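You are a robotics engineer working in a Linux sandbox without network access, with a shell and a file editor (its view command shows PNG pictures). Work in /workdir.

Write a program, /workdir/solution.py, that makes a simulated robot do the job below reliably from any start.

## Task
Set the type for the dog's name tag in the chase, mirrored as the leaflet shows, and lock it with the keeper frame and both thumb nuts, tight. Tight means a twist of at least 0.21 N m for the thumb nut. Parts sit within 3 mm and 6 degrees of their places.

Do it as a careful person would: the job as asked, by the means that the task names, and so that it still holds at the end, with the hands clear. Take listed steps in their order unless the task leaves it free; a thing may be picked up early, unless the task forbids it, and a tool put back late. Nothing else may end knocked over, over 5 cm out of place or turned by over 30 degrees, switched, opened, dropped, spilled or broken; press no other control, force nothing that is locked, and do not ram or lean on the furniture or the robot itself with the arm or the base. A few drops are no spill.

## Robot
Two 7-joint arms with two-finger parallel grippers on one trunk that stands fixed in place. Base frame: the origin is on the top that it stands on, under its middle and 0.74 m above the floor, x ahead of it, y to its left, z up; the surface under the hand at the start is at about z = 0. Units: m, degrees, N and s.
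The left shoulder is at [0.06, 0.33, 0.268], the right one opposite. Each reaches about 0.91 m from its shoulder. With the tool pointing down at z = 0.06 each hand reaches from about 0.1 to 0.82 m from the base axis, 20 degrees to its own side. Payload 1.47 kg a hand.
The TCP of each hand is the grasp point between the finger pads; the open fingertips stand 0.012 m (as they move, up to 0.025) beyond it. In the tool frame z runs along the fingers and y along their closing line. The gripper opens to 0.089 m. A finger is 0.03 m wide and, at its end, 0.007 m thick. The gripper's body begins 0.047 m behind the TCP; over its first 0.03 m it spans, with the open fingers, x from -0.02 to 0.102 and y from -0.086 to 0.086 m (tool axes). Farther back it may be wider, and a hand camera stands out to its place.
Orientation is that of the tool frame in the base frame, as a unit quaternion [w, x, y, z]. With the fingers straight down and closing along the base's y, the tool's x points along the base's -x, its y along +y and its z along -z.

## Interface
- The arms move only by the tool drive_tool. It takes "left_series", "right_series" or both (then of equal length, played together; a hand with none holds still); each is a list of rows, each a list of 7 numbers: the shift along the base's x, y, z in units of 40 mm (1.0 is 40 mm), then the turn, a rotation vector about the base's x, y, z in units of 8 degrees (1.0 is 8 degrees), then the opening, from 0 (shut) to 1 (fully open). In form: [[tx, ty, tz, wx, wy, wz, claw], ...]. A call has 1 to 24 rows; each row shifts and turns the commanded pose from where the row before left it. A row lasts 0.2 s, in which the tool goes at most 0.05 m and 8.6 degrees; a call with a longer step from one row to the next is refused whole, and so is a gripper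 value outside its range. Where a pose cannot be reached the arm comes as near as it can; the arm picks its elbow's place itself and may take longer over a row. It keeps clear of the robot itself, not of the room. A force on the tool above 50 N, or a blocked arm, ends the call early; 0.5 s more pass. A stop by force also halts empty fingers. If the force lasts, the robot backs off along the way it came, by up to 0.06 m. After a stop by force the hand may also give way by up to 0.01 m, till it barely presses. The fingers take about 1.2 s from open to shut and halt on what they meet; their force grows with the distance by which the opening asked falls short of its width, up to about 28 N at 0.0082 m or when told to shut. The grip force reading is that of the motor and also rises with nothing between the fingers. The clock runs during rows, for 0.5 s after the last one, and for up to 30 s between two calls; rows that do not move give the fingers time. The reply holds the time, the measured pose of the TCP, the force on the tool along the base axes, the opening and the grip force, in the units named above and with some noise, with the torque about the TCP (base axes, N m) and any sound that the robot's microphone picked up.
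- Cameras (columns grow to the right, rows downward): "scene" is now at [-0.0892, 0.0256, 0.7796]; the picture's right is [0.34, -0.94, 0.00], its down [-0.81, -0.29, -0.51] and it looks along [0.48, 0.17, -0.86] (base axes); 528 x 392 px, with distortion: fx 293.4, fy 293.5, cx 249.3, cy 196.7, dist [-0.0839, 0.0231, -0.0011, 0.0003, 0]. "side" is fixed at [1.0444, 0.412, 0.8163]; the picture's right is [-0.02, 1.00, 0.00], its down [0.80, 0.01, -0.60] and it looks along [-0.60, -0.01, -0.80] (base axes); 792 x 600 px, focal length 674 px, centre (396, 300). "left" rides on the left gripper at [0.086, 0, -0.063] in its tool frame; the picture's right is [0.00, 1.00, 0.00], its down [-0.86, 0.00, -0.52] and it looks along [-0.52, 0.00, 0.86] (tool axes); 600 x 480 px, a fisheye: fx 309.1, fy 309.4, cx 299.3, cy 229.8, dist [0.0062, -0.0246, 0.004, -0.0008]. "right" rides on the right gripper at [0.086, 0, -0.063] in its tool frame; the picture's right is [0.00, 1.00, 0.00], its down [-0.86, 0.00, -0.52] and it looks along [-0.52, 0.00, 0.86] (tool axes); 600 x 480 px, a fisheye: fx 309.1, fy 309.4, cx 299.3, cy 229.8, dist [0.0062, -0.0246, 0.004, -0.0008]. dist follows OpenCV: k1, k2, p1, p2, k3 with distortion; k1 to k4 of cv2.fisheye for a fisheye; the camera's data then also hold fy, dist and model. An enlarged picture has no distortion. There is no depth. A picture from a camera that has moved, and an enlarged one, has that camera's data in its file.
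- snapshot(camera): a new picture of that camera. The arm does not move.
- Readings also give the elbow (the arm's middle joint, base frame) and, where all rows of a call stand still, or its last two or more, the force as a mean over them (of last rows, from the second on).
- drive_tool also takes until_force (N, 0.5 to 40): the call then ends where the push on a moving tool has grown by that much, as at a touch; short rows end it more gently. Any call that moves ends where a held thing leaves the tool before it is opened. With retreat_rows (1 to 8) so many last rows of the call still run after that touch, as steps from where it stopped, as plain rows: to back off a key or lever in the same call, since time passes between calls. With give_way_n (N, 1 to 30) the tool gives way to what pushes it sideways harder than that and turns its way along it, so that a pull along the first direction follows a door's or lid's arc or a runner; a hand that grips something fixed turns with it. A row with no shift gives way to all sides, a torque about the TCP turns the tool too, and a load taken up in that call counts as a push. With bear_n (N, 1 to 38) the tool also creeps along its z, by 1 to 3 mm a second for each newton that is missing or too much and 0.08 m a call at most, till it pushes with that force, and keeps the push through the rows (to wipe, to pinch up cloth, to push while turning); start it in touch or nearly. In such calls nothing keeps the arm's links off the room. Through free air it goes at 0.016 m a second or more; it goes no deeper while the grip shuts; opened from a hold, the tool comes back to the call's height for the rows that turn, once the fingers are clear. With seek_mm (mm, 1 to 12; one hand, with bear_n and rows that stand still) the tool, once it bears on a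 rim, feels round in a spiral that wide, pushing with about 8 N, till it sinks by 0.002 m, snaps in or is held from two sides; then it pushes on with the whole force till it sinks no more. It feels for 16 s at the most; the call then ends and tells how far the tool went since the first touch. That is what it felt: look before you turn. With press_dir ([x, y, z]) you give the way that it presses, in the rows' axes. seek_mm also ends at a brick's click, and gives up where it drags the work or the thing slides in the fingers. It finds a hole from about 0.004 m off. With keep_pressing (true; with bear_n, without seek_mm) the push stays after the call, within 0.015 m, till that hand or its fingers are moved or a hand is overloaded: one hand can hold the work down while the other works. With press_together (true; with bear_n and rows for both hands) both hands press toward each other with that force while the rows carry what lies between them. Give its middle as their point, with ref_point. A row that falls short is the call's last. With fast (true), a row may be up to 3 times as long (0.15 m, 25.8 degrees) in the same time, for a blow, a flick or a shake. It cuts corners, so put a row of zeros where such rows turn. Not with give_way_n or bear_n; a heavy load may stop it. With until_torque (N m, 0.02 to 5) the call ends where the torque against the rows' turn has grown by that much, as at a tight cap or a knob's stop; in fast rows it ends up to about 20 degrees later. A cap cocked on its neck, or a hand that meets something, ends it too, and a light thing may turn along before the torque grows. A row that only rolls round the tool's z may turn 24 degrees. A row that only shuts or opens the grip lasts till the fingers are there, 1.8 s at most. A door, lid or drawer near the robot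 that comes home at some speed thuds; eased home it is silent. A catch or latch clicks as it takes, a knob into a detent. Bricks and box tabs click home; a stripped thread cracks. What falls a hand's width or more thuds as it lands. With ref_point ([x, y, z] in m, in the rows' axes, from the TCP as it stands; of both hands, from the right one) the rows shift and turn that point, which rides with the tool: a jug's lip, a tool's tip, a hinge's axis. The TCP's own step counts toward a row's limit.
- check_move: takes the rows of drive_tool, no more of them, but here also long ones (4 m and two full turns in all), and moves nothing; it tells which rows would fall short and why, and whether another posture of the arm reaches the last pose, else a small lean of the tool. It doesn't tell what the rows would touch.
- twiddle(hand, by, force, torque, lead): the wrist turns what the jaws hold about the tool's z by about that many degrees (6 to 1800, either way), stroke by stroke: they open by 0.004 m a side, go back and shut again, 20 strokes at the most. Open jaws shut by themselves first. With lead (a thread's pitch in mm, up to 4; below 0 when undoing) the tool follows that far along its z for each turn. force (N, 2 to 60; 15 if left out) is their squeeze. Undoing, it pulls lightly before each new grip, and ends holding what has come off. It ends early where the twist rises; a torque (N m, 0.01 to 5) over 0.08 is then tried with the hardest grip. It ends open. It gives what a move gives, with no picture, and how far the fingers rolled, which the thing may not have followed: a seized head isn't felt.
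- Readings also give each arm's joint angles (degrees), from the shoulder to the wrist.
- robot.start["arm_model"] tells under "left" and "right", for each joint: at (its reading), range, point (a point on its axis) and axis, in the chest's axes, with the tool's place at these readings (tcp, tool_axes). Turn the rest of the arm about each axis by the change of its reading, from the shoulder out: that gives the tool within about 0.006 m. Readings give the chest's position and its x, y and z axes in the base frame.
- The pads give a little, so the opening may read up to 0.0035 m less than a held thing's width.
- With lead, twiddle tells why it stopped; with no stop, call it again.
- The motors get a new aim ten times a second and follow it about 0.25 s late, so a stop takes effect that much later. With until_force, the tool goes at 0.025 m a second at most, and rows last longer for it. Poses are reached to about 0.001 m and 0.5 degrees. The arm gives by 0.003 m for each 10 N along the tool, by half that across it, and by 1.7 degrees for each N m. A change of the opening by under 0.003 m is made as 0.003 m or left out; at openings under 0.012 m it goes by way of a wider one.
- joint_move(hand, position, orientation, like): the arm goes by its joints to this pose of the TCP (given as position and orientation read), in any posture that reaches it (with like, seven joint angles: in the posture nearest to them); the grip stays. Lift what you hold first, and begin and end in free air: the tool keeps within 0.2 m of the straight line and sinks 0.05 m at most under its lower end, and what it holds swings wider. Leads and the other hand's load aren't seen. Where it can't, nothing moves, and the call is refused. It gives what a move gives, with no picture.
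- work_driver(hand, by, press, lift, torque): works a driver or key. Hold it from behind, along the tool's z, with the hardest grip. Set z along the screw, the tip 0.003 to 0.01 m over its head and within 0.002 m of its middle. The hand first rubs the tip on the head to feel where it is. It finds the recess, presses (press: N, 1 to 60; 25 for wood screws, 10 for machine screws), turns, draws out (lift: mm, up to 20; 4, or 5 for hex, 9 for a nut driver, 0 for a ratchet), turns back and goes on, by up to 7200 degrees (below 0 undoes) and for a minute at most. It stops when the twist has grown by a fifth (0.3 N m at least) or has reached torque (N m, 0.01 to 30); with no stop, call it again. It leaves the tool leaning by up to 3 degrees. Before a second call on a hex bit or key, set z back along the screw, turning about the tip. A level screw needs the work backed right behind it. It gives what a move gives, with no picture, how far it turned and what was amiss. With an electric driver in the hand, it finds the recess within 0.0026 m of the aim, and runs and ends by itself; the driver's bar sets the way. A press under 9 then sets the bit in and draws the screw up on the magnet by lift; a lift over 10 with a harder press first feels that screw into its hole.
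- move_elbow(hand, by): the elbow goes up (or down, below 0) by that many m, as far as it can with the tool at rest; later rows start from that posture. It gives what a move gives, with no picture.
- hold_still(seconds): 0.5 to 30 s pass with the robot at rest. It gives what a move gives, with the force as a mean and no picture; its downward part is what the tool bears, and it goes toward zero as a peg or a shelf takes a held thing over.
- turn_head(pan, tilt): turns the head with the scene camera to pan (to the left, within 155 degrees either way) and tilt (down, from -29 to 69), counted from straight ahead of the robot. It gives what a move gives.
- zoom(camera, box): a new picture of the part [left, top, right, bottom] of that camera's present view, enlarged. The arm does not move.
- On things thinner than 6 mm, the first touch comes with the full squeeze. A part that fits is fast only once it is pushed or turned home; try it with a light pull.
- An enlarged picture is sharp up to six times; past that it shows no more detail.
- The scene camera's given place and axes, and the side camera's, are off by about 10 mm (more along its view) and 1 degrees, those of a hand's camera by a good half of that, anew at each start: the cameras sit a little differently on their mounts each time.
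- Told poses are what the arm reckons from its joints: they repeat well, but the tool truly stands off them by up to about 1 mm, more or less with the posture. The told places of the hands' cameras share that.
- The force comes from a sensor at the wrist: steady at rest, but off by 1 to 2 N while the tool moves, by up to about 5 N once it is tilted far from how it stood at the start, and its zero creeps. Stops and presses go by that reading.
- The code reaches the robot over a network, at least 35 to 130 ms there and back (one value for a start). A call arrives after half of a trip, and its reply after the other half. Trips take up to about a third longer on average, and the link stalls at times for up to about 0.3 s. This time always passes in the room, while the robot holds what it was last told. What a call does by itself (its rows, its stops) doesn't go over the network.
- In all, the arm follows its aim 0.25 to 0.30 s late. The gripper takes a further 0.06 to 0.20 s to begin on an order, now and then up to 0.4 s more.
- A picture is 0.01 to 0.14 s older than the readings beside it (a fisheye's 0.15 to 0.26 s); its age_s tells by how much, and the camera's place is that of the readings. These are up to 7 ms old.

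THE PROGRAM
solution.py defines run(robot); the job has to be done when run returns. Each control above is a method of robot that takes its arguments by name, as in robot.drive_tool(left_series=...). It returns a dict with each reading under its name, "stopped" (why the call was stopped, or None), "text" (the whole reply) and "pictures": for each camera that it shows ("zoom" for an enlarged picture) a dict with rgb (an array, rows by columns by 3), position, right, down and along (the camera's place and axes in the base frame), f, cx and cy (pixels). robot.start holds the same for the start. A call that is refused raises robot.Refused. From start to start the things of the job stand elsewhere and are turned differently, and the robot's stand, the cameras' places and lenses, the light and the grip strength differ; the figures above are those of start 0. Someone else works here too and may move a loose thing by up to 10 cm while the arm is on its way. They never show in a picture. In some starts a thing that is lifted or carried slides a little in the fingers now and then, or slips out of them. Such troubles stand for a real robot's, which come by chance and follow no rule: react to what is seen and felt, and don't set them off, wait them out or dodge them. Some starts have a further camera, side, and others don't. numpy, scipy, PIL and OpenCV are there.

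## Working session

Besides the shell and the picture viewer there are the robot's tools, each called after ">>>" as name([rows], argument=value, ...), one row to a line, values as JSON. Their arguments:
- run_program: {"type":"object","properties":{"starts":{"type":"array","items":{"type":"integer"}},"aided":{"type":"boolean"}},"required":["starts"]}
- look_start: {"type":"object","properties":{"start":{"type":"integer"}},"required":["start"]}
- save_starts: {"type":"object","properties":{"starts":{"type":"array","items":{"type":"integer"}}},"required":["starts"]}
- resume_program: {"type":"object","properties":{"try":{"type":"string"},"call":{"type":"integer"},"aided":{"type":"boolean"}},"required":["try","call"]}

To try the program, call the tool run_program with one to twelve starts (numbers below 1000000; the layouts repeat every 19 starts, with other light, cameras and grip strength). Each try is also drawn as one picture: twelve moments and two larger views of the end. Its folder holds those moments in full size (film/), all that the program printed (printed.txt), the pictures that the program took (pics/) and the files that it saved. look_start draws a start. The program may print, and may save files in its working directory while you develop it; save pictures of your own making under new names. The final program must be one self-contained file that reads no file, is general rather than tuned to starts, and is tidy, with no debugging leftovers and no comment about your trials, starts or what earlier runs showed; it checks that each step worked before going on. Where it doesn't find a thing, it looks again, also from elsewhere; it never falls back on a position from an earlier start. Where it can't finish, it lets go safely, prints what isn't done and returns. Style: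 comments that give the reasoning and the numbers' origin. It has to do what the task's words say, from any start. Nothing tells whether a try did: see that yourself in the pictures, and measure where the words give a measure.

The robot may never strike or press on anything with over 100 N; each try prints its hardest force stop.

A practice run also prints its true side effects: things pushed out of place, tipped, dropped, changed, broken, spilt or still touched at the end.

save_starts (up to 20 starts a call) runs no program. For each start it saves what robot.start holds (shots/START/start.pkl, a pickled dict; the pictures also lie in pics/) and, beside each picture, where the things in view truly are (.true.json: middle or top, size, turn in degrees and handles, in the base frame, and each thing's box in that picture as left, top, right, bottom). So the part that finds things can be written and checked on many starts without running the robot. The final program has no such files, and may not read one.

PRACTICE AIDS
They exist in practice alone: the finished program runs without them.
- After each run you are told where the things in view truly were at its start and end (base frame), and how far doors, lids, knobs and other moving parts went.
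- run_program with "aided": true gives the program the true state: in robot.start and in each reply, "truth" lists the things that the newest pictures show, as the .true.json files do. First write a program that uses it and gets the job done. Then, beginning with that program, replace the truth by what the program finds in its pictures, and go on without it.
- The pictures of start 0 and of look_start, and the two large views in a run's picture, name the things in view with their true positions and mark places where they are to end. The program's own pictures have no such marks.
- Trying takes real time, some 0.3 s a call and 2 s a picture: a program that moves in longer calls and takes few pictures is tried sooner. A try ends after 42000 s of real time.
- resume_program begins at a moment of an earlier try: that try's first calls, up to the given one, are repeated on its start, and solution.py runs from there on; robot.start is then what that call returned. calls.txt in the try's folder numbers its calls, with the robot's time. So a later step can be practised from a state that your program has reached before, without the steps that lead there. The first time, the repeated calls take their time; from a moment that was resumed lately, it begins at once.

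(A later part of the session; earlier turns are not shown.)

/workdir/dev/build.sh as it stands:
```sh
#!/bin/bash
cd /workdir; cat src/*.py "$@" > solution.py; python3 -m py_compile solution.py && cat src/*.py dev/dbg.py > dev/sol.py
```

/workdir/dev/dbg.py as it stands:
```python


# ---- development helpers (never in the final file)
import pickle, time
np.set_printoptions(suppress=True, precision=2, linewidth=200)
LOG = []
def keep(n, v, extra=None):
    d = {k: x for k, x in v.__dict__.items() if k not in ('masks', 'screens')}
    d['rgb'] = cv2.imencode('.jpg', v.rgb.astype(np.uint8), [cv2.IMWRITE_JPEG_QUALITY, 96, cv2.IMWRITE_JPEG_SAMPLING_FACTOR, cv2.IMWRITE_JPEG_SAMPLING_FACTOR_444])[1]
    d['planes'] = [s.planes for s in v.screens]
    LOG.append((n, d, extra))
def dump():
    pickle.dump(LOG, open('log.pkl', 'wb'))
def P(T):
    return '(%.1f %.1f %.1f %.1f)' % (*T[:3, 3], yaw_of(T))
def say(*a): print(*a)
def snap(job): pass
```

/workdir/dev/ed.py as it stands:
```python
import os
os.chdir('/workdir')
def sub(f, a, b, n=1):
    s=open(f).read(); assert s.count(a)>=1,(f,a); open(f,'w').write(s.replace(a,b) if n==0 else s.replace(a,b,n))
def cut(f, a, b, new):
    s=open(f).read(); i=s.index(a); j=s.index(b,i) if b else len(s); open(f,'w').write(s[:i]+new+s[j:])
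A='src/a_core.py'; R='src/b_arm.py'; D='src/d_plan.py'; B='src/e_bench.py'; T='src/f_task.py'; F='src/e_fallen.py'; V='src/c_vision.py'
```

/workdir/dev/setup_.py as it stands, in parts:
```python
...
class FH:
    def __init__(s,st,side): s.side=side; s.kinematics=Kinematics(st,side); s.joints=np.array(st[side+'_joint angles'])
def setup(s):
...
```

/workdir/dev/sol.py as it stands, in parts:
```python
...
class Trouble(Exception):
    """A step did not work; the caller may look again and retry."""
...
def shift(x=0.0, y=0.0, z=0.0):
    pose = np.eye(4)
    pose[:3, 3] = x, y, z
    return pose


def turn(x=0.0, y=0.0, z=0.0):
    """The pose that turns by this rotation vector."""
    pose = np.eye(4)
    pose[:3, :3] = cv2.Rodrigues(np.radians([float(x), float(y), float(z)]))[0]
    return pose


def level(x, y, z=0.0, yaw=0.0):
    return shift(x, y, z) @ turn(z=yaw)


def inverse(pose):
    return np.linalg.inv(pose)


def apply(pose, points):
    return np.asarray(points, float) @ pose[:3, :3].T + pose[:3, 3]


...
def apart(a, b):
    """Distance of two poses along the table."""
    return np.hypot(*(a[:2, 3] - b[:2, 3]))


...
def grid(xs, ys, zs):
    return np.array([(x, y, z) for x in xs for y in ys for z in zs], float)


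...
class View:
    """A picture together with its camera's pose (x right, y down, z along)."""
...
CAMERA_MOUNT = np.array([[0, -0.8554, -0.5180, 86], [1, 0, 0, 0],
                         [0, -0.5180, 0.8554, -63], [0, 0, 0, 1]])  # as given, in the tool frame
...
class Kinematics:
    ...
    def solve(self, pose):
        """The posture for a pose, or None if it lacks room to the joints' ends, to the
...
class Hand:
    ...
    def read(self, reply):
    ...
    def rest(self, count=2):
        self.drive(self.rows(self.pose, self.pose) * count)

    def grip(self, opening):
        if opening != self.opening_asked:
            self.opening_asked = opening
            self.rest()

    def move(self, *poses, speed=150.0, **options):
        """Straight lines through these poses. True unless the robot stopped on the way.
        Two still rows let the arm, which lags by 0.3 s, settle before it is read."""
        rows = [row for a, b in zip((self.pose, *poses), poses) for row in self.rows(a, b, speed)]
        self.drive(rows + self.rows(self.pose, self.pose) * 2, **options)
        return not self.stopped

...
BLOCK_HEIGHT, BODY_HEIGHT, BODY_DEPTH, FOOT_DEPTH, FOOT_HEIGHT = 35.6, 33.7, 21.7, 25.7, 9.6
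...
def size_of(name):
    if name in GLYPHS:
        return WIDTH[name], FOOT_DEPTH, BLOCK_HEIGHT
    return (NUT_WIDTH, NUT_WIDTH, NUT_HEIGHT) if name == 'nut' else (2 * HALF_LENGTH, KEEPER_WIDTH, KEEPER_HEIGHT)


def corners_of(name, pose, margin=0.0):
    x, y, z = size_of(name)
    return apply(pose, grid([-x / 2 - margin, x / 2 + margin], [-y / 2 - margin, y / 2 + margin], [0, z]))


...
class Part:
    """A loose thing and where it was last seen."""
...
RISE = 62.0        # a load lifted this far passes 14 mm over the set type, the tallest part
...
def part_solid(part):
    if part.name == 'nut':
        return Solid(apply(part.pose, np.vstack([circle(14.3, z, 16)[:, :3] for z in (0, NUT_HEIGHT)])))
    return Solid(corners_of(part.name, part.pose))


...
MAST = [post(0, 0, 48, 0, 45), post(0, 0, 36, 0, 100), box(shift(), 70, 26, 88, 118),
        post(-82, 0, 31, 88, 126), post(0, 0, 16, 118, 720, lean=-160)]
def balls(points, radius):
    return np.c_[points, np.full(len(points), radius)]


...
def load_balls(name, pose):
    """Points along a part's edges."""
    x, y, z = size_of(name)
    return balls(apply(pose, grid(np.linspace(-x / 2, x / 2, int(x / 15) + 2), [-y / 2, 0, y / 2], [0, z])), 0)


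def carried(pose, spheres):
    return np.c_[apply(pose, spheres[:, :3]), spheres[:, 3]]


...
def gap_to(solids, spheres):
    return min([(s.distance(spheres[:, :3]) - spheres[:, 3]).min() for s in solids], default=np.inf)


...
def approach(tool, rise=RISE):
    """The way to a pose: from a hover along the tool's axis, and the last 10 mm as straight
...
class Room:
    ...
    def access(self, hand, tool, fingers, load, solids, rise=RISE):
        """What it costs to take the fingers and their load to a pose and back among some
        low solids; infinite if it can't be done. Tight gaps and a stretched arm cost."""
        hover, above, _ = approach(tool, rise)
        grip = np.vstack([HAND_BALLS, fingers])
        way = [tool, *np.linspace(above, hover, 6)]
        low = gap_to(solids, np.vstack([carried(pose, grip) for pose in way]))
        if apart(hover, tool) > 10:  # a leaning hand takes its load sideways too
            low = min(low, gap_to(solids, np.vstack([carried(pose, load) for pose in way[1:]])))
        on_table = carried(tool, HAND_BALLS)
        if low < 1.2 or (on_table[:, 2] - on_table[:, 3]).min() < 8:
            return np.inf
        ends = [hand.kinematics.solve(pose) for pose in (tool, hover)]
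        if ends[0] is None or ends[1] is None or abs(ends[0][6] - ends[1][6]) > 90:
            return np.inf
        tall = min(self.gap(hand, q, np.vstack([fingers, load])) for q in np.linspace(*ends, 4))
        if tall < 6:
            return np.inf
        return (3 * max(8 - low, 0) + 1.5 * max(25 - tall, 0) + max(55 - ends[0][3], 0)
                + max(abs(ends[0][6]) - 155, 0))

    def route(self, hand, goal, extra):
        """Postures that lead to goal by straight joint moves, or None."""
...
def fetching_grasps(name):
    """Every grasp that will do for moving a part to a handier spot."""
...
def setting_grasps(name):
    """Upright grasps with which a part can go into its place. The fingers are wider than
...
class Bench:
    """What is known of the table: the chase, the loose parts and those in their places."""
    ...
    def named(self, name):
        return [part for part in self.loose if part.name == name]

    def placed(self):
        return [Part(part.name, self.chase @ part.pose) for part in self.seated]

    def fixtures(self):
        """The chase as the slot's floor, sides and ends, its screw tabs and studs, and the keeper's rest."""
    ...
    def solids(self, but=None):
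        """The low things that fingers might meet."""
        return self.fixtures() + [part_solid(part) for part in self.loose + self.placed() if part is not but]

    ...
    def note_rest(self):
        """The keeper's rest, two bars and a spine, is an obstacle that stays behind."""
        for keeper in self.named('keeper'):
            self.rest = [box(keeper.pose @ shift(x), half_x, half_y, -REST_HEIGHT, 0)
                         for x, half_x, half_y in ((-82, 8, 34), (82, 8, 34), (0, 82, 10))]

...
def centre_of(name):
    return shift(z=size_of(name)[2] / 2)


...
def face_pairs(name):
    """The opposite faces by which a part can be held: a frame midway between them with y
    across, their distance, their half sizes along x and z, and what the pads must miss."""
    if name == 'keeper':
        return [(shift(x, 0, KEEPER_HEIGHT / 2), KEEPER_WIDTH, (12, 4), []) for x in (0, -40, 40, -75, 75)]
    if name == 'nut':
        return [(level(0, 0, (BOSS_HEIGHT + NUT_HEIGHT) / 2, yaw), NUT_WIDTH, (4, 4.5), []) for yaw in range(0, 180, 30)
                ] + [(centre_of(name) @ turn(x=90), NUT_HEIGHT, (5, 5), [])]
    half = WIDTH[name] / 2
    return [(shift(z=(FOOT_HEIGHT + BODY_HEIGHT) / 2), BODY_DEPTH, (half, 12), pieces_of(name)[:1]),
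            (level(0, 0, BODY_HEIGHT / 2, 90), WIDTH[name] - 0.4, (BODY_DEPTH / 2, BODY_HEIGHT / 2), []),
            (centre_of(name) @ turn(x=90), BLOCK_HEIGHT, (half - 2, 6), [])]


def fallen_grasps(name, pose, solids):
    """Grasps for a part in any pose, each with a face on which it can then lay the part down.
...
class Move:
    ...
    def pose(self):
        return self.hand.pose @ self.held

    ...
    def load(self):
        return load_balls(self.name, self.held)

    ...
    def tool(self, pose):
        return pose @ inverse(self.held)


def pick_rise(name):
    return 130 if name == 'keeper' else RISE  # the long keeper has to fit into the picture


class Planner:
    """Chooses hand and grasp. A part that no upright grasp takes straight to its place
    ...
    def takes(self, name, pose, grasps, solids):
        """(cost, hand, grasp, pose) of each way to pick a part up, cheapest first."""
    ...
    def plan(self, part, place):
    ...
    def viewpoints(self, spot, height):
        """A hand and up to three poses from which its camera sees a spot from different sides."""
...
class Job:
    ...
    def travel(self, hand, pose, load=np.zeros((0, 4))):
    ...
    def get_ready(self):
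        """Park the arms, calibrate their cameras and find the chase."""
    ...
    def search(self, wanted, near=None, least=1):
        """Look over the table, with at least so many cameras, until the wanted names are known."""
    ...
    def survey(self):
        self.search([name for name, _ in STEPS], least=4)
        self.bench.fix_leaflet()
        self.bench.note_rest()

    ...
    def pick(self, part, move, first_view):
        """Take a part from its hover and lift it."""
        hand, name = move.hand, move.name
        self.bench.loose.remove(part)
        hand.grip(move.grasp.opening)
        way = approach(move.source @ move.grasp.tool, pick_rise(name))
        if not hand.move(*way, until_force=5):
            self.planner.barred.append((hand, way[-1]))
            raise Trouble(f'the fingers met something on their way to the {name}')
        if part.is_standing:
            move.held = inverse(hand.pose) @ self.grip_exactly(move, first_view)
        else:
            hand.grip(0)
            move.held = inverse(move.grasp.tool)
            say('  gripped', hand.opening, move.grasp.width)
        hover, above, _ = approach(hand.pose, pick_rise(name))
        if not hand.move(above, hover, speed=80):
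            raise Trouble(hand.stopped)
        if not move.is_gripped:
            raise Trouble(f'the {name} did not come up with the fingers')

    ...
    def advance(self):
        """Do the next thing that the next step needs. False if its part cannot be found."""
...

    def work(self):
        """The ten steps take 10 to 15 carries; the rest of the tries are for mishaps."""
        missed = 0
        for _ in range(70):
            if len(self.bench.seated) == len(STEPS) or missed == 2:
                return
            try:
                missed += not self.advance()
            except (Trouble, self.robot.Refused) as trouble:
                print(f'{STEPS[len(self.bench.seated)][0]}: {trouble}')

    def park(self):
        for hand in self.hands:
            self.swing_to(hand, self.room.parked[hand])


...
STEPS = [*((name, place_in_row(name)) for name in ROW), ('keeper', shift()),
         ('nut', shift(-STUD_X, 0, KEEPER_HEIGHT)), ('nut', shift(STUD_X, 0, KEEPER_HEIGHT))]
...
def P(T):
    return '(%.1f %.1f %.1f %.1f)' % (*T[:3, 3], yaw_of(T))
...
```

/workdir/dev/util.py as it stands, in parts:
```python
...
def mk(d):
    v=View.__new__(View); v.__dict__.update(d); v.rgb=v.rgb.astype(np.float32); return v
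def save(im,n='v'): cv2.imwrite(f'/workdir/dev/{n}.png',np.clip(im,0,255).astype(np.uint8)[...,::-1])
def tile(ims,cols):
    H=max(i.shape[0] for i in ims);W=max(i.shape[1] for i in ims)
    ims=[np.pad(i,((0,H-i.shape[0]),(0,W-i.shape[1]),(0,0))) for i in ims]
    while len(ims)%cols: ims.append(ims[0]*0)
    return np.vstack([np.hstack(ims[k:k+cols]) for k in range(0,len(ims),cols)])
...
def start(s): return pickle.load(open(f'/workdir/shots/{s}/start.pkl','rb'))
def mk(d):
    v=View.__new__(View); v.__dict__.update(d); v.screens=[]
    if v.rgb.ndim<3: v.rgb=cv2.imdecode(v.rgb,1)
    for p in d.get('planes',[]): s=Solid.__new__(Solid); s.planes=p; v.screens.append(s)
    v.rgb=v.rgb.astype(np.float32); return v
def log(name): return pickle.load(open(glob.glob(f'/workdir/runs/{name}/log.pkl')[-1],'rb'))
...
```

```bash
cd /workdir/dev && cat > plan_stray.py <<'EOF'
from setup_ import *
rng=np.random.default_rng(int(sys.argv[1]))
def settle(name,R,xy,z0):
    T=shift(*xy)@R@inverse(centre_of(name)); return shift(z=z0-corners_of(name,T)[:,2].min())@T
for it in range(int(sys.argv[2])):
    s=int(rng.integers(19)); H,room,b=setup(s); pl=Planner(b)
    k=int(rng.choice([0,1,2,3,4,5,6,7,8,8,9,9])); name,place=STEPS[k]
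    for n,p in STEPS[:k]: b.loose.remove(b.named(n)[0]); b.seated.append(Part(n,p))
    orig=b.named(name)[0]; b.loose.remove(orig); b.note_rest()
    where=rng.choice(['table','table','home','chase'])
    for _ in range(200):
        if name=='nut': R=turn(x=rng.choice([180,180,90]))
        elif name=='keeper': R=turn(y=rng.uniform(2,8))
        else: R=[turn(x=90),turn(x=-90),turn(y=90),turn(y=-90),turn(x=180)][rng.integers(5)]
        R=turn(z=rng.uniform(0,360))@R
        if where=='table': xy=apply(b.chase,[rng.uniform(-200,200),rng.uniform(-150,150),0])[:2]; z0=0
        elif where=='home': xy=orig.pose[:2,3]+rng.normal(size=2)*25; z0=0
        else: xy=apply(b.chase,[place[0,3]*.8+rng.uniform(-10,30),rng.uniform(-15,15),0])[:2]; z0=22 if k<7 else 47.6 if k==7 or abs(apply(inverse(b.chase),[*xy,0])[0])<75 else 30
        T=settle(name,R,xy,z0+.2)
        if gap_to(b.solids()+MAST+room.bases+room.furniture,load_balls(name,T))>0: break
    else: continue
    part=Part(name,T); b.loose.append(part); out=f'{s} {name} {where} {P(T)} z{T[:3,2]}'; t=time.time()
    for _ in range(6):
        try: m=pl.plan(part,place)
        except Trouble as e: out+=' FAIL'; break
        h=m.hand; rs=''
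        for o in H:
            if o is not h: o.joints=room.parked[o]
        lean=lambda X:round(np.degrees(np.arctan2(X[2,0],-X[2,2])))
        for X,load in((approach(m.source@m.grasp.tool,pick_rise(name))[0],m.grasp.fingers),(approach(m.goal@m.grasp.tool)[0],np.vstack([m.grasp.fingers,m.grasp.load]))):
            q=h.kinematics.solve(X); r=room.route(h,q,load); rs+='X' if r is None else str(len(r)); h.joints=q
        out+=f' | {h.side[0]} {m.cost:.0f} w{m.grasp.width:.0f} {lean(m.source@m.grasp.tool)}>{lean(m.goal@m.grasp.tool)} r{rs}'
        if m.final: break
        b.loose.remove(part); part=Part(name,m.goal); b.loose.append(part)
    hand,vp=pl.viewpoints(T[:2,3],125)
    print(out,f'vp{len(vp)} {time.time()-t:.0f}s',flush=True)
EOF
(timeout 500 python3 plan_stray.py 1 14 > /tmp/a.txt 2>&1 &) ; timeout 500 python3 plan_stray.py 2 14 > /tmp/b.txt 2>&1; sleep 5; cat /tmp/a.txt /tmp/b.txt
```

```text
Traceback (most recent call last):
  File "/workdir/dev/plan_stray.py", line 35, in <module>
    hand,vp=pl.viewpoints(T[:2,3],125)
            ~~~~~~~~~~~~~^^^^^^^^^^^^^
  File "/workdir/dev/sol.py", line 1564, in viewpoints
    joints, eye = hand.kinematics.solve(tool), apply(tool, hand.mount[:3, 3])
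                                                           ^^^^^^^^^^
AttributeError: 'FH' object has no attribute 'mount'
Traceback (most recent call last):
  File "/workdir/dev/plan_stray.py", line 35, in <module>
    hand,vp=pl.viewpoints(T[:2,3],125)
            ~~~~~~~~~~~~~^^^^^^^^^^^^^
  File "/workdir/dev/sol.py", line 1564, in viewpoints
    joints, eye = hand.kinematics.solve(tool), apply(tool, hand.mount[:3, 3])
                                                           ^^^^^^^^^^
AttributeError: 'FH' object has no attribute 'mount'
```

```bash
cd /workdir/dev && sed -i 's/s.side=side; /s.side=side; s.mount=CAMERA_MOUNT; /' setup_.py; export OMP_NUM_THREADS=1 OPENBLAS_NUM_THREADS=1
(timeout 500 python3 plan_stray.py 1 14 > /tmp/a.txt 2>&1 &) ; timeout 500 python3 plan_stray.py 2 14 > /tmp/b.txt 2>&1; sleep 5; cat /tmp/a.txt /tmp/b.txt
```

```text
8 paw chase (366.7 -257.7 57.8 51.9) z[ 0. -0. -1.] | r 146 w22 -22>68 r12 | r 34 w22 -22>68 r22 | l 37 w22 0>0 r11 vp3 27s
16 M table (163.8 -317.2 35.8 147.3) z[ 0.  0. -1.] | l 232 w21 30>30 r12 | l 135 w21 -22>68 r22 | r 34 w21 -22>68 r12 | l 37 w22 0>0 r11 vp3 22s
16 nut chase (204.6 -166.0 61.8 118.7) z[ 0.  0. -1.] | l 142 w28 68>-22 r12 | r 17 w28 -30>60 r12 | l 31 w28 0>0 r11 vp3 84s
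2 M chase (329.3 211.0 35.0 100.9) z[0.98 0.19 0.  ] | l 117 w36 0>0 r11 | l 34 w21 -22>68 r12 | l 37 w22 0>0 r21 vp3 39s
14 nut chase (549.2 -72.6 61.8 -10.8) z[-0.19 -0.98  0.  ] | r 23 w28 -30>60 r11 | r 31 w28 0>0 r21 vp3 18s
8 keeper table (152.0 -243.7 14.5 169.9) z[-0.12  0.02  0.99] | l 73 w50 7>0 r22 | l 34 w50 0>0 r11 vp3 17s
14 nut home (897.0 -200.7 14.2 -59.2) z[-0. -0. -1.] | r 152 w28 68>-22 r12 | l 22 w28 -22>68 r12 | r 37 w28 0>0 r11 vp3 51s
13 nut home (494.9 -106.6 14.2 -13.1) z[-0.23 -0.97  0.  ] | l 22 w28 -22>68 r11 | l 31 w28 0>0 r21 vp3 6s
15 A chase (336.4 -210.0 31.7 -29.1) z[ 0.87 -0.49  0.  ] | r 63 w22 -22>68 r12 | l 38 w22 0>0 r11 vp3 8s
1 keeper table (335.7 -398.1 10.6 70.7) z[0.03 0.09 1.  ] | r 44 w50 -5>-10 r11 | l 44 w50 0>0 r11 vp3 9s
4 E table (640.0 -7.8 13.0 92.8) z[-1.   -0.05  0.  ] | l 108 w36 0>0 r11 | l 34 w15 -22>68 r22 | l 38 w22 0>0 r21 vp3 28s
1 nut table (394.1 -251.0 14.2 -148.9) z[-0.  0. -1.] | r 150 w28 60>-30 r12 | l 17 w28 -22>68 r12 | l 31 w28 0>0 r21 vp3 38s
15 P table (146.4 -124.9 35.8 67.6) z[ 0. -0. -1.] | r 158 w17 -22>68 r22 | l 34 w17 -22>68 r12 | r 38 w22 0>0 r11 vp3 37s
13 L home (196.2 93.7 13.0 54.0) z[-0.81  0.59  0.  ] | l 111 w36 0>0 r11 | l 34 w14 -22>68 r22 | l 39 w22 0>0 r21 vp3 38s
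10 nut table (365.5 -60.5 14.2 -80.8) z[-0.99 -0.16  0.  ] | l 26 w28 -22>68 r12 | l 31 w28 0>0 r21 vp3 8s
16 L table (61.0 -165.5 7.2 38.6) z[0.78 0.62 0.  ] | l 55 w22 -22>68 r12 | l 55 w22 0>0 r21 vp3 21s
13 M chase (344.9 -239.0 35.0 -38.8) z[0.63 0.78 0.  ] | r 115 w36 0>0 r11 | r 34 w21 -22>68 r22 | l 37 w22 0>0 r11 vp3 31s
8 M table (251.2 -279.1 13.0 122.0) z[0.85 0.53 0.  ] | l 108 w36 0>0 r11 | l 34 w21 -22>68 r22 | l 37 w22 0>0 r21 vp3 55s
13 P table (397.3 -89.3 8.7 -107.3) z[-0.3  -0.95  0.  ] FAIL vp3 1s
0 P chase (343.1 240.3 30.7 -9.5) z[ 0.99 -0.16  0.  ] | l 122 w36 0>0 r11 | l 49 w22 -22>68 r22 | r 38 w22 0>0 r21 vp3 47s
7 nut table (568.4 315.2 14.2 40.5) z[ 0. -0. -1.] | l 139 w28 60>-30 r12 | r 17 w28 -30>60 r12 | l 31 w28 0>0 r11 vp3 28s
7 E table (172.6 176.5 35.8 -177.6) z[-0.  0. -1.] | l 135 w15 -22>68 r11 | l 34 w15 -22>68 r22 | l 38 w22 0>0 r21 vp3 17s
2 nut chase (406.7 315.5 44.2 4.6) z[ 0. -0. -1.] | l 257 w28 0>0 r11 | r 144 w28 60>-30 r12 | l 21 w28 -22>68 r12 | l 31 w28 0>0 r21 vp3 52s
14 keeper chase (646.1 -69.7 53.1 20.7) z[0.04 0.02 1.  ] | r 35 w50 -3>0 r11 | r 34 w50 0>0 r11 vp3 8s
4 P table (545.5 -138.1 13.0 108.8) z[0.95 0.32 0.  ] | r 61 w17 -22>68 r12 | l 38 w22 0>0 r11 vp3 3s
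12 nut table (518.0 -242.7 14.2 -119.3) z[-0.87  0.49  0.  ] | l 22 w28 -22>68 r12 | l 31 w28 0>0 r21 vp3 5s
```

```bash
cd /workdir/dev && cat > plan_stray2.py <<'EOF'
# how often can a fallen part be taken at all?
from setup_ import *
rng=np.random.default_rng(int(sys.argv[1]))
def settle(name,R,xy,z0):
    T=shift(*xy)@R@inverse(centre_of(name)); return shift(z=z0-corners_of(name,T)[:,2].min())@T
n=f=0
for it in range(int(sys.argv[2])):
    s=int(rng.integers(19)); H,room,b=setup(s); pl=Planner(b)
    k=int(rng.choice([0,1,2,3,4,5,6,8,9])); name,place=STEPS[k]
    for nm,p in STEPS[:k]: b.loose.remove(b.named(nm)[0]); b.seated.append(Part(nm,p))
    orig=b.named(name)[0]; b.loose.remove(orig); b.note_rest()
    where=rng.choice(['table','beside','home','chase'])
    for _ in range(200):
        if name=='nut': R=turn(x=rng.choice([180,180,90,0]))
        else: R=[turn(x=90),turn(x=-90),turn(y=90),turn(y=-90),turn(x=180)][rng.integers(5)]
        R=turn(z=rng.uniform(0,360))@R
        if where=='table': xy=apply(b.chase,[rng.uniform(-200,200),rng.uniform(-150,150),0])[:2]; z0=0
        elif where=='beside': xy=apply(b.chase,[rng.uniform(-130,130),rng.uniform(-75,75),0])[:2]; z0=0
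        elif where=='home': xy=orig.pose[:2,3]+rng.normal(size=2)*25; z0=0
        else: xy=apply(b.chase,[place[0,3]*.8+rng.uniform(-10,30),rng.uniform(-15,15),0])[:2]; z0=22 if k<7 else 47.6 if k==7 or abs(apply(inverse(b.chase),[*xy,0])[0])<75 else 30
        T=settle(name,R,xy,z0+.2)
        x,y,z=size_of(name); pts=balls(apply(T,grid(np.linspace(-x/2,x/2,6),np.linspace(-y/2,y/2,6),np.linspace(0,z,6))),0)
        if gap_to(b.solids()+MAST+room.bases+room.furniture,pts)>0: break
    else: continue
    if Part(name,T).is_standing: G=setting_grasps(name)+fetching_grasps(name)
    else: G=fallen_grasps(name,T,b.solids())
    tk=pl.takes(name,T,G,b.solids()); n+=1
    if not tk:
        f+=1; print(s,name,where,P(inverse(b.chase)@T@centre_of(name)),(inverse(b.chase)@T)[:3,2],len(G),'fix %.0f tall %.0f'%(gap_to(b.fixtures(),pts),gap_to(MAST+room.bases+room.furniture,pts)),[(p.name,round(g)) for p in b.loose+b.placed() for g in [gap_to([part_solid(p)],pts)] if g<20],flush=True)
print(f,'of',n)
EOF
export OMP_NUM_THREADS=1 OPENBLAS_NUM_THREADS=1
(timeout 500 python3 plan_stray2.py 1 130 > /tmp/a.txt 2>&1 &) ; timeout 500 python3 plan_stray2.py 2 130 > /tmp/b.txt 2>&1; sleep 15; cat /tmp/a.txt /tmp/b.txt
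```

```text
16 paw chase (65.3 -5.9 11.2 163.7) [-0.96  0.28  0.  ] 0 fix 0 tall 161 [('M', 1)]
2 L beside (22.5 51.0 -8.9 -60.9) [-0.87 -0.49  0.  ] 0 fix 1 tall 150 [('P', 18), ('nut', 17)]
6 P chase (8.6 3.6 8.7 -176.2) [-1.   -0.07  0.  ] 0 fix 0 tall 180 [('E', 17), ('L', 3)]
10 L home (-172.6 233.8 -14.8 15.3) [-0.96 -0.26  0.  ] 43 fix 182 tall 2 []
17 M beside (-129.5 -50.7 -11.3 18.3) [0.95 0.31 0.  ] 0 fix 3 tall 110 [('paw', 5)]
11 L beside (-0.7 -60.3 -14.8 123.3) [-0.55  0.84  0.  ] 0 fix 3 tall 146 []
0 L chase (-9.0 -1.7 18.0 174.3) [ 0.  0. -1.] 0 fix 0 tall 188 [('E', 10)]
10 bone home (-312.3 30.4 -4.0 62.5) [ 0. -0. -1.] 24 fix 165 tall 52 [('E', 20)]
9 E table (116.4 -61.3 -14.0 -58.4) [-0.52  0.85  0.  ] 1 fix 5 tall 128 []
0 M beside (-97.3 62.5 -11.3 117.2) [ 0.46 -0.89  0.  ] 0 fix 6 tall 117 []
14 E table (194.8 147.8 -8.9 -22.8) [0.39 0.92 0.  ] 23 fix 19 tall 29 [('keeper', 4)]
5 of 130
```

```bash
cd /workdir/dev && python3 - <<'EOF'
from ed import *
sub(F,"            (level(0, 0, BODY_HEIGHT / 2, 90)","            (shift(z=FOOT_HEIGHT / 2), FOOT_DEPTH, (half, FOOT_HEIGHT / 2), []),\n            (level(0, 0, BODY_HEIGHT / 2, 90)")
EOF
cat > r5.py <<'EOF'
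import traceback, sys, io, os, json, re
def run(robot):
    global say
    t=time.time(); out=open('say.txt','w'); now=[0]; calls=[0]
    cfg=json.load(open('/workdir/dev/cfg.json')); start=re.search(r'start(\d+)',os.getcwd()).group(1)
    def say(*a): print('[%d %.0fs L%d]'%(calls[0],now[0],len(LOG)),*a,file=out,flush=True)
    class Spy:
        Refused=robot.Refused; start=robot.start
        def __getattr__(s,k):
            def f(**kw):
                calls[0]+=1
                try: r=getattr(robot,k)(**kw)
                except robot.Refused as e: say('  REFUSED',k,str(e)[:150]); raise
                now[0]=r.get('time_s',now[0])
                if r.get('heard'): say('  SOUND',k,r['heard'])
                if r.get('stopped') and 'as much as was asked' not in r['stopped'] and 'amount asked' not in r['stopped']: say('  STOP',k,r['stopped'][:150])
                return r
            return f
    spy=Spy()
    _look=Bench.look
    def look(self,hand,*a):
        v=_look(self,hand,*a); keep('/'.join(sys._getframe(k).f_code.co_name for k in (1,2,3)),v,hand.pose); return v
    Bench.look=look
    _init=Trouble.__init__
    def init(s,*a): _init(s,*a); say('  TROUBLE',*a)
    Trouble.__init__=init
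    CL={c.__name__:c for c in (Job,Hand,Kinematics,Room,Bench,Head,Planner,Part,Solid,Move,Grasp)}
    class Pk(pickle.Pickler):
        def persistent_id(s,o):
            if o is spy: return 'robot'
            if isinstance(o,type) and o.__name__ in CL: return o.__name__
            if isinstance(o,View): keep('',o); return LOG.pop()[1]
    class Up(pickle.Unpickler):
        def persistent_load(s,p):
            if isinstance(p,str): return spy if p=='robot' else CL[p]
            v=View.__new__(View); v.__dict__.update(p); v.screens=[]; v.rgb=cv2.imdecode(v.rgb,1).astype(np.float32); return v
    _adv=Job.advance
    def adv(self):
        Pk(open('state_%d.pkl'%calls[0],'wb')).dump(self); say('ADV',len(self.bench.seated),'lost' if self.bench.lost else '', 'doubt' if self.doubt else ''); return _adv(self)
    Job.advance=adv
    # deliberate drops, to try the recovery: [step, moment, tilt]
    drops=cfg.get('drops',{}).get(start,[]); rng=np.random.default_rng(int(start))
    def maybe(self,move,moment,place=None):
        for d in drops:
            if d[0]==len(self.bench.seated) and d[1]==moment:
                drops.remove(d); h=move.hand
                if place is not None:
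                    goal=move.tool(self.bench.chase@shift(z=RISE)@place)
                    if moment=='mid': goal=shift(*(self.bench.chase[:3,:3]@[d[3],d[4],0]))@goal
                    self.travel(h,goal,move.load)
                a=rng.uniform(0,6.28); c=shift(*(move.pose@centre_of(move.name))[:3,3])
                h.move(shift(z=d[2]/3)@h.pose,shift(z=d[2]/3)@c@turn(d[2]*np.cos(a),d[2]*np.sin(a))@inverse(c)@h.pose)
                say('  DROP',d); h.grip(move.grasp.opening+10); h.rest(4); h.grip(0); raise Trouble('dropped on purpose')
    _pick=Job.pick
    def pick(self,part,move,v):
        _pick(self,part,move,v)
        if move.final:
            maybe(self,move,'lift'); place=inverse(self.bench.chase)@move.goal; maybe(self,move,'hover',place); maybe(self,move,'mid',place)
    Job.pick=pick
    _low=Job.lower_into
    def low(self,move,chase,place,st,*a):
        if any(d[0]==len(self.bench.seated) and d[1]=='low' for d in drops): move.hand.move(move.tool(chase@shift(z=st)@place)); maybe(self,move,'low')
        _low(self,move,chase,place,st,*a)
    Job.lower_into=low
    try:
        if cfg.get('resume'):
            j=Up(open(cfg['resume'],'rb')).load(); calls[0]=int(re.search(r'state_(\d+)',cfg['resume']).group(1))
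        else:
            j=Job(spy); j.get_ready(); say('chase',P(j.bench.chase),P(j.bench.leaflet),[(inverse(CAMERA_MOUNT)@h.mount)[:3,3] for h in j.hands])
            j.survey(); say(P(j.bench.leaflet),[(p.name,P(p.pose),round(p.score,2)) for p in j.bench.loose])
        if cfg.get('until'): del STEPS[cfg['until']:]
        j.work(); j.park(); print('DONE',len(j.bench.seated),j.undone)
    except Exception: traceback.print_exc(file=sys.stdout,limit=-3)
    finally: dump(); print('real',round(time.time()-t))
EOF
cat > cfg.json <<'EOF'
{"drops":{"38":[[0,"hover",30],[2,"lift",40],[3,"hover",20],[7,"hover",10],[8,"hover",25],[9,"mid",40,0,-90]]}}
EOF
cd ..; dev/build.sh dev/dbg.py dev/r5.py; df -h /workdir | tail -1; du -sh runs
```

```text
/dev/vda        252G  3.6G   78G   5% /
2.0G	runs
```

>>> run_program(starts=[38])

```text
start 38: the program ran to its end; ended at 1926 s after 877 calls; force stops 0; side effects: none; picture: runs/034_start38/film.png
truly, at the start (base frame, m): paw block middle [0.753, 0.35, 0.018], turned 110.0 degrees; letter m block middle [0.779, 0.409, 0.018], turned 174.0 degrees; letter a block middle [0.565, 0.561, 0.018], turned 38.0 degrees; letter p block middle [0.698, 0.575, 0.018], turned 64.0 degrees; letter l block middle [0.384, 0.133, 0.018], turned 118.0 degrees; letter e block middle [0.527, 0.322, 0.018], turned -17.0 degrees; bone block middle [0.503, 0.364, 0.018], turned 32.0 degrees; keeper frame middle [0.227, -0.079, 0.016], turned -139.0 degrees; thumb nut middle [0.517, 0.222, 0.007], turned 59.0 degrees; thumb nut middle [0.099, 0.073, 0.007], turned 13.0 degrees; leaflet middle [0.575, 0.018, 0.133], turned -138.0 degrees; letter t block middle [0.646, 0.396, 0.018], turned -133.0 degrees; frame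 rest middle [0.227, -0.079, 0.006], turned -139.0 degrees
truly, at the end (base frame, m): paw block middle [0.753, 0.35, 0.018], turned 110.0 degrees; letter m block middle [0.779, 0.409, 0.018], turned 174.0 degrees; letter a block middle [0.565, 0.561, 0.018], turned 38.0 degrees; letter p block middle [0.698, 0.575, 0.018], turned 64.0 degrees; letter l block middle [0.384, 0.133, 0.018], turned 118.0 degrees; letter e block middle [0.527, 0.322, 0.018], turned -17.0 degrees; bone block middle [0.36, 0.24, 0.031], turned 135.0 degrees; keeper frame middle [0.227, -0.079, 0.016], turned -139.0 degrees; thumb nut middle [0.517, 0.222, 0.007], turned 59.0 degrees; thumb nut middle [0.099, 0.073, 0.007], turned 13.0 degrees
bone: stopped (left hand): the held thing left the tool; the commanded pose is now the measured one
bone: no hand can take the bone where it is
bone: no hand can take the bone where it is
bone: no hand can take the bone where it is
bone: no hand can take the bone where it is
bone: no hand can take the bone where it is
bone: no hand can take the bone where it is
bone: no hand can take the bone where it is
bone: no hand can take the bone where it is
bone: no hand can take the bone where it is
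bone: no hand can take the bone where it is
bone: no hand can take the bone where it is
bone: no hand can take the bone where it is
bone: no hand can take the bone where it is
bone: no hand can take the bone where it is
bone: no hand can take the bone where it is
bone: no hand can take the bone where it is
bone: no hand can take the bone where it is
bone: no hand can take the bone where it is
bone: no hand can take the bone where it is
bone: no hand can take the bone where it is
bone: no hand can take the bone where it is
bone: no hand can take the bone where it is
bone: no hand can take the bone where it is
bone: no hand can take the bone where it is
bone: no hand can take the bone where it is
bone: no hand can take the bone where it is
bone: no hand can take the bone where it is
bone: no hand can take the bone where it is
bone: no hand can take the bone where it is
bone: no hand can take the bone where it is
bone: no hand can take the bone where it is
bone: no hand can take the bone where it is
bone: no hand can take the bone where it is
bone: no hand can take the bone where it is
DONE 0 []
real 3346
```

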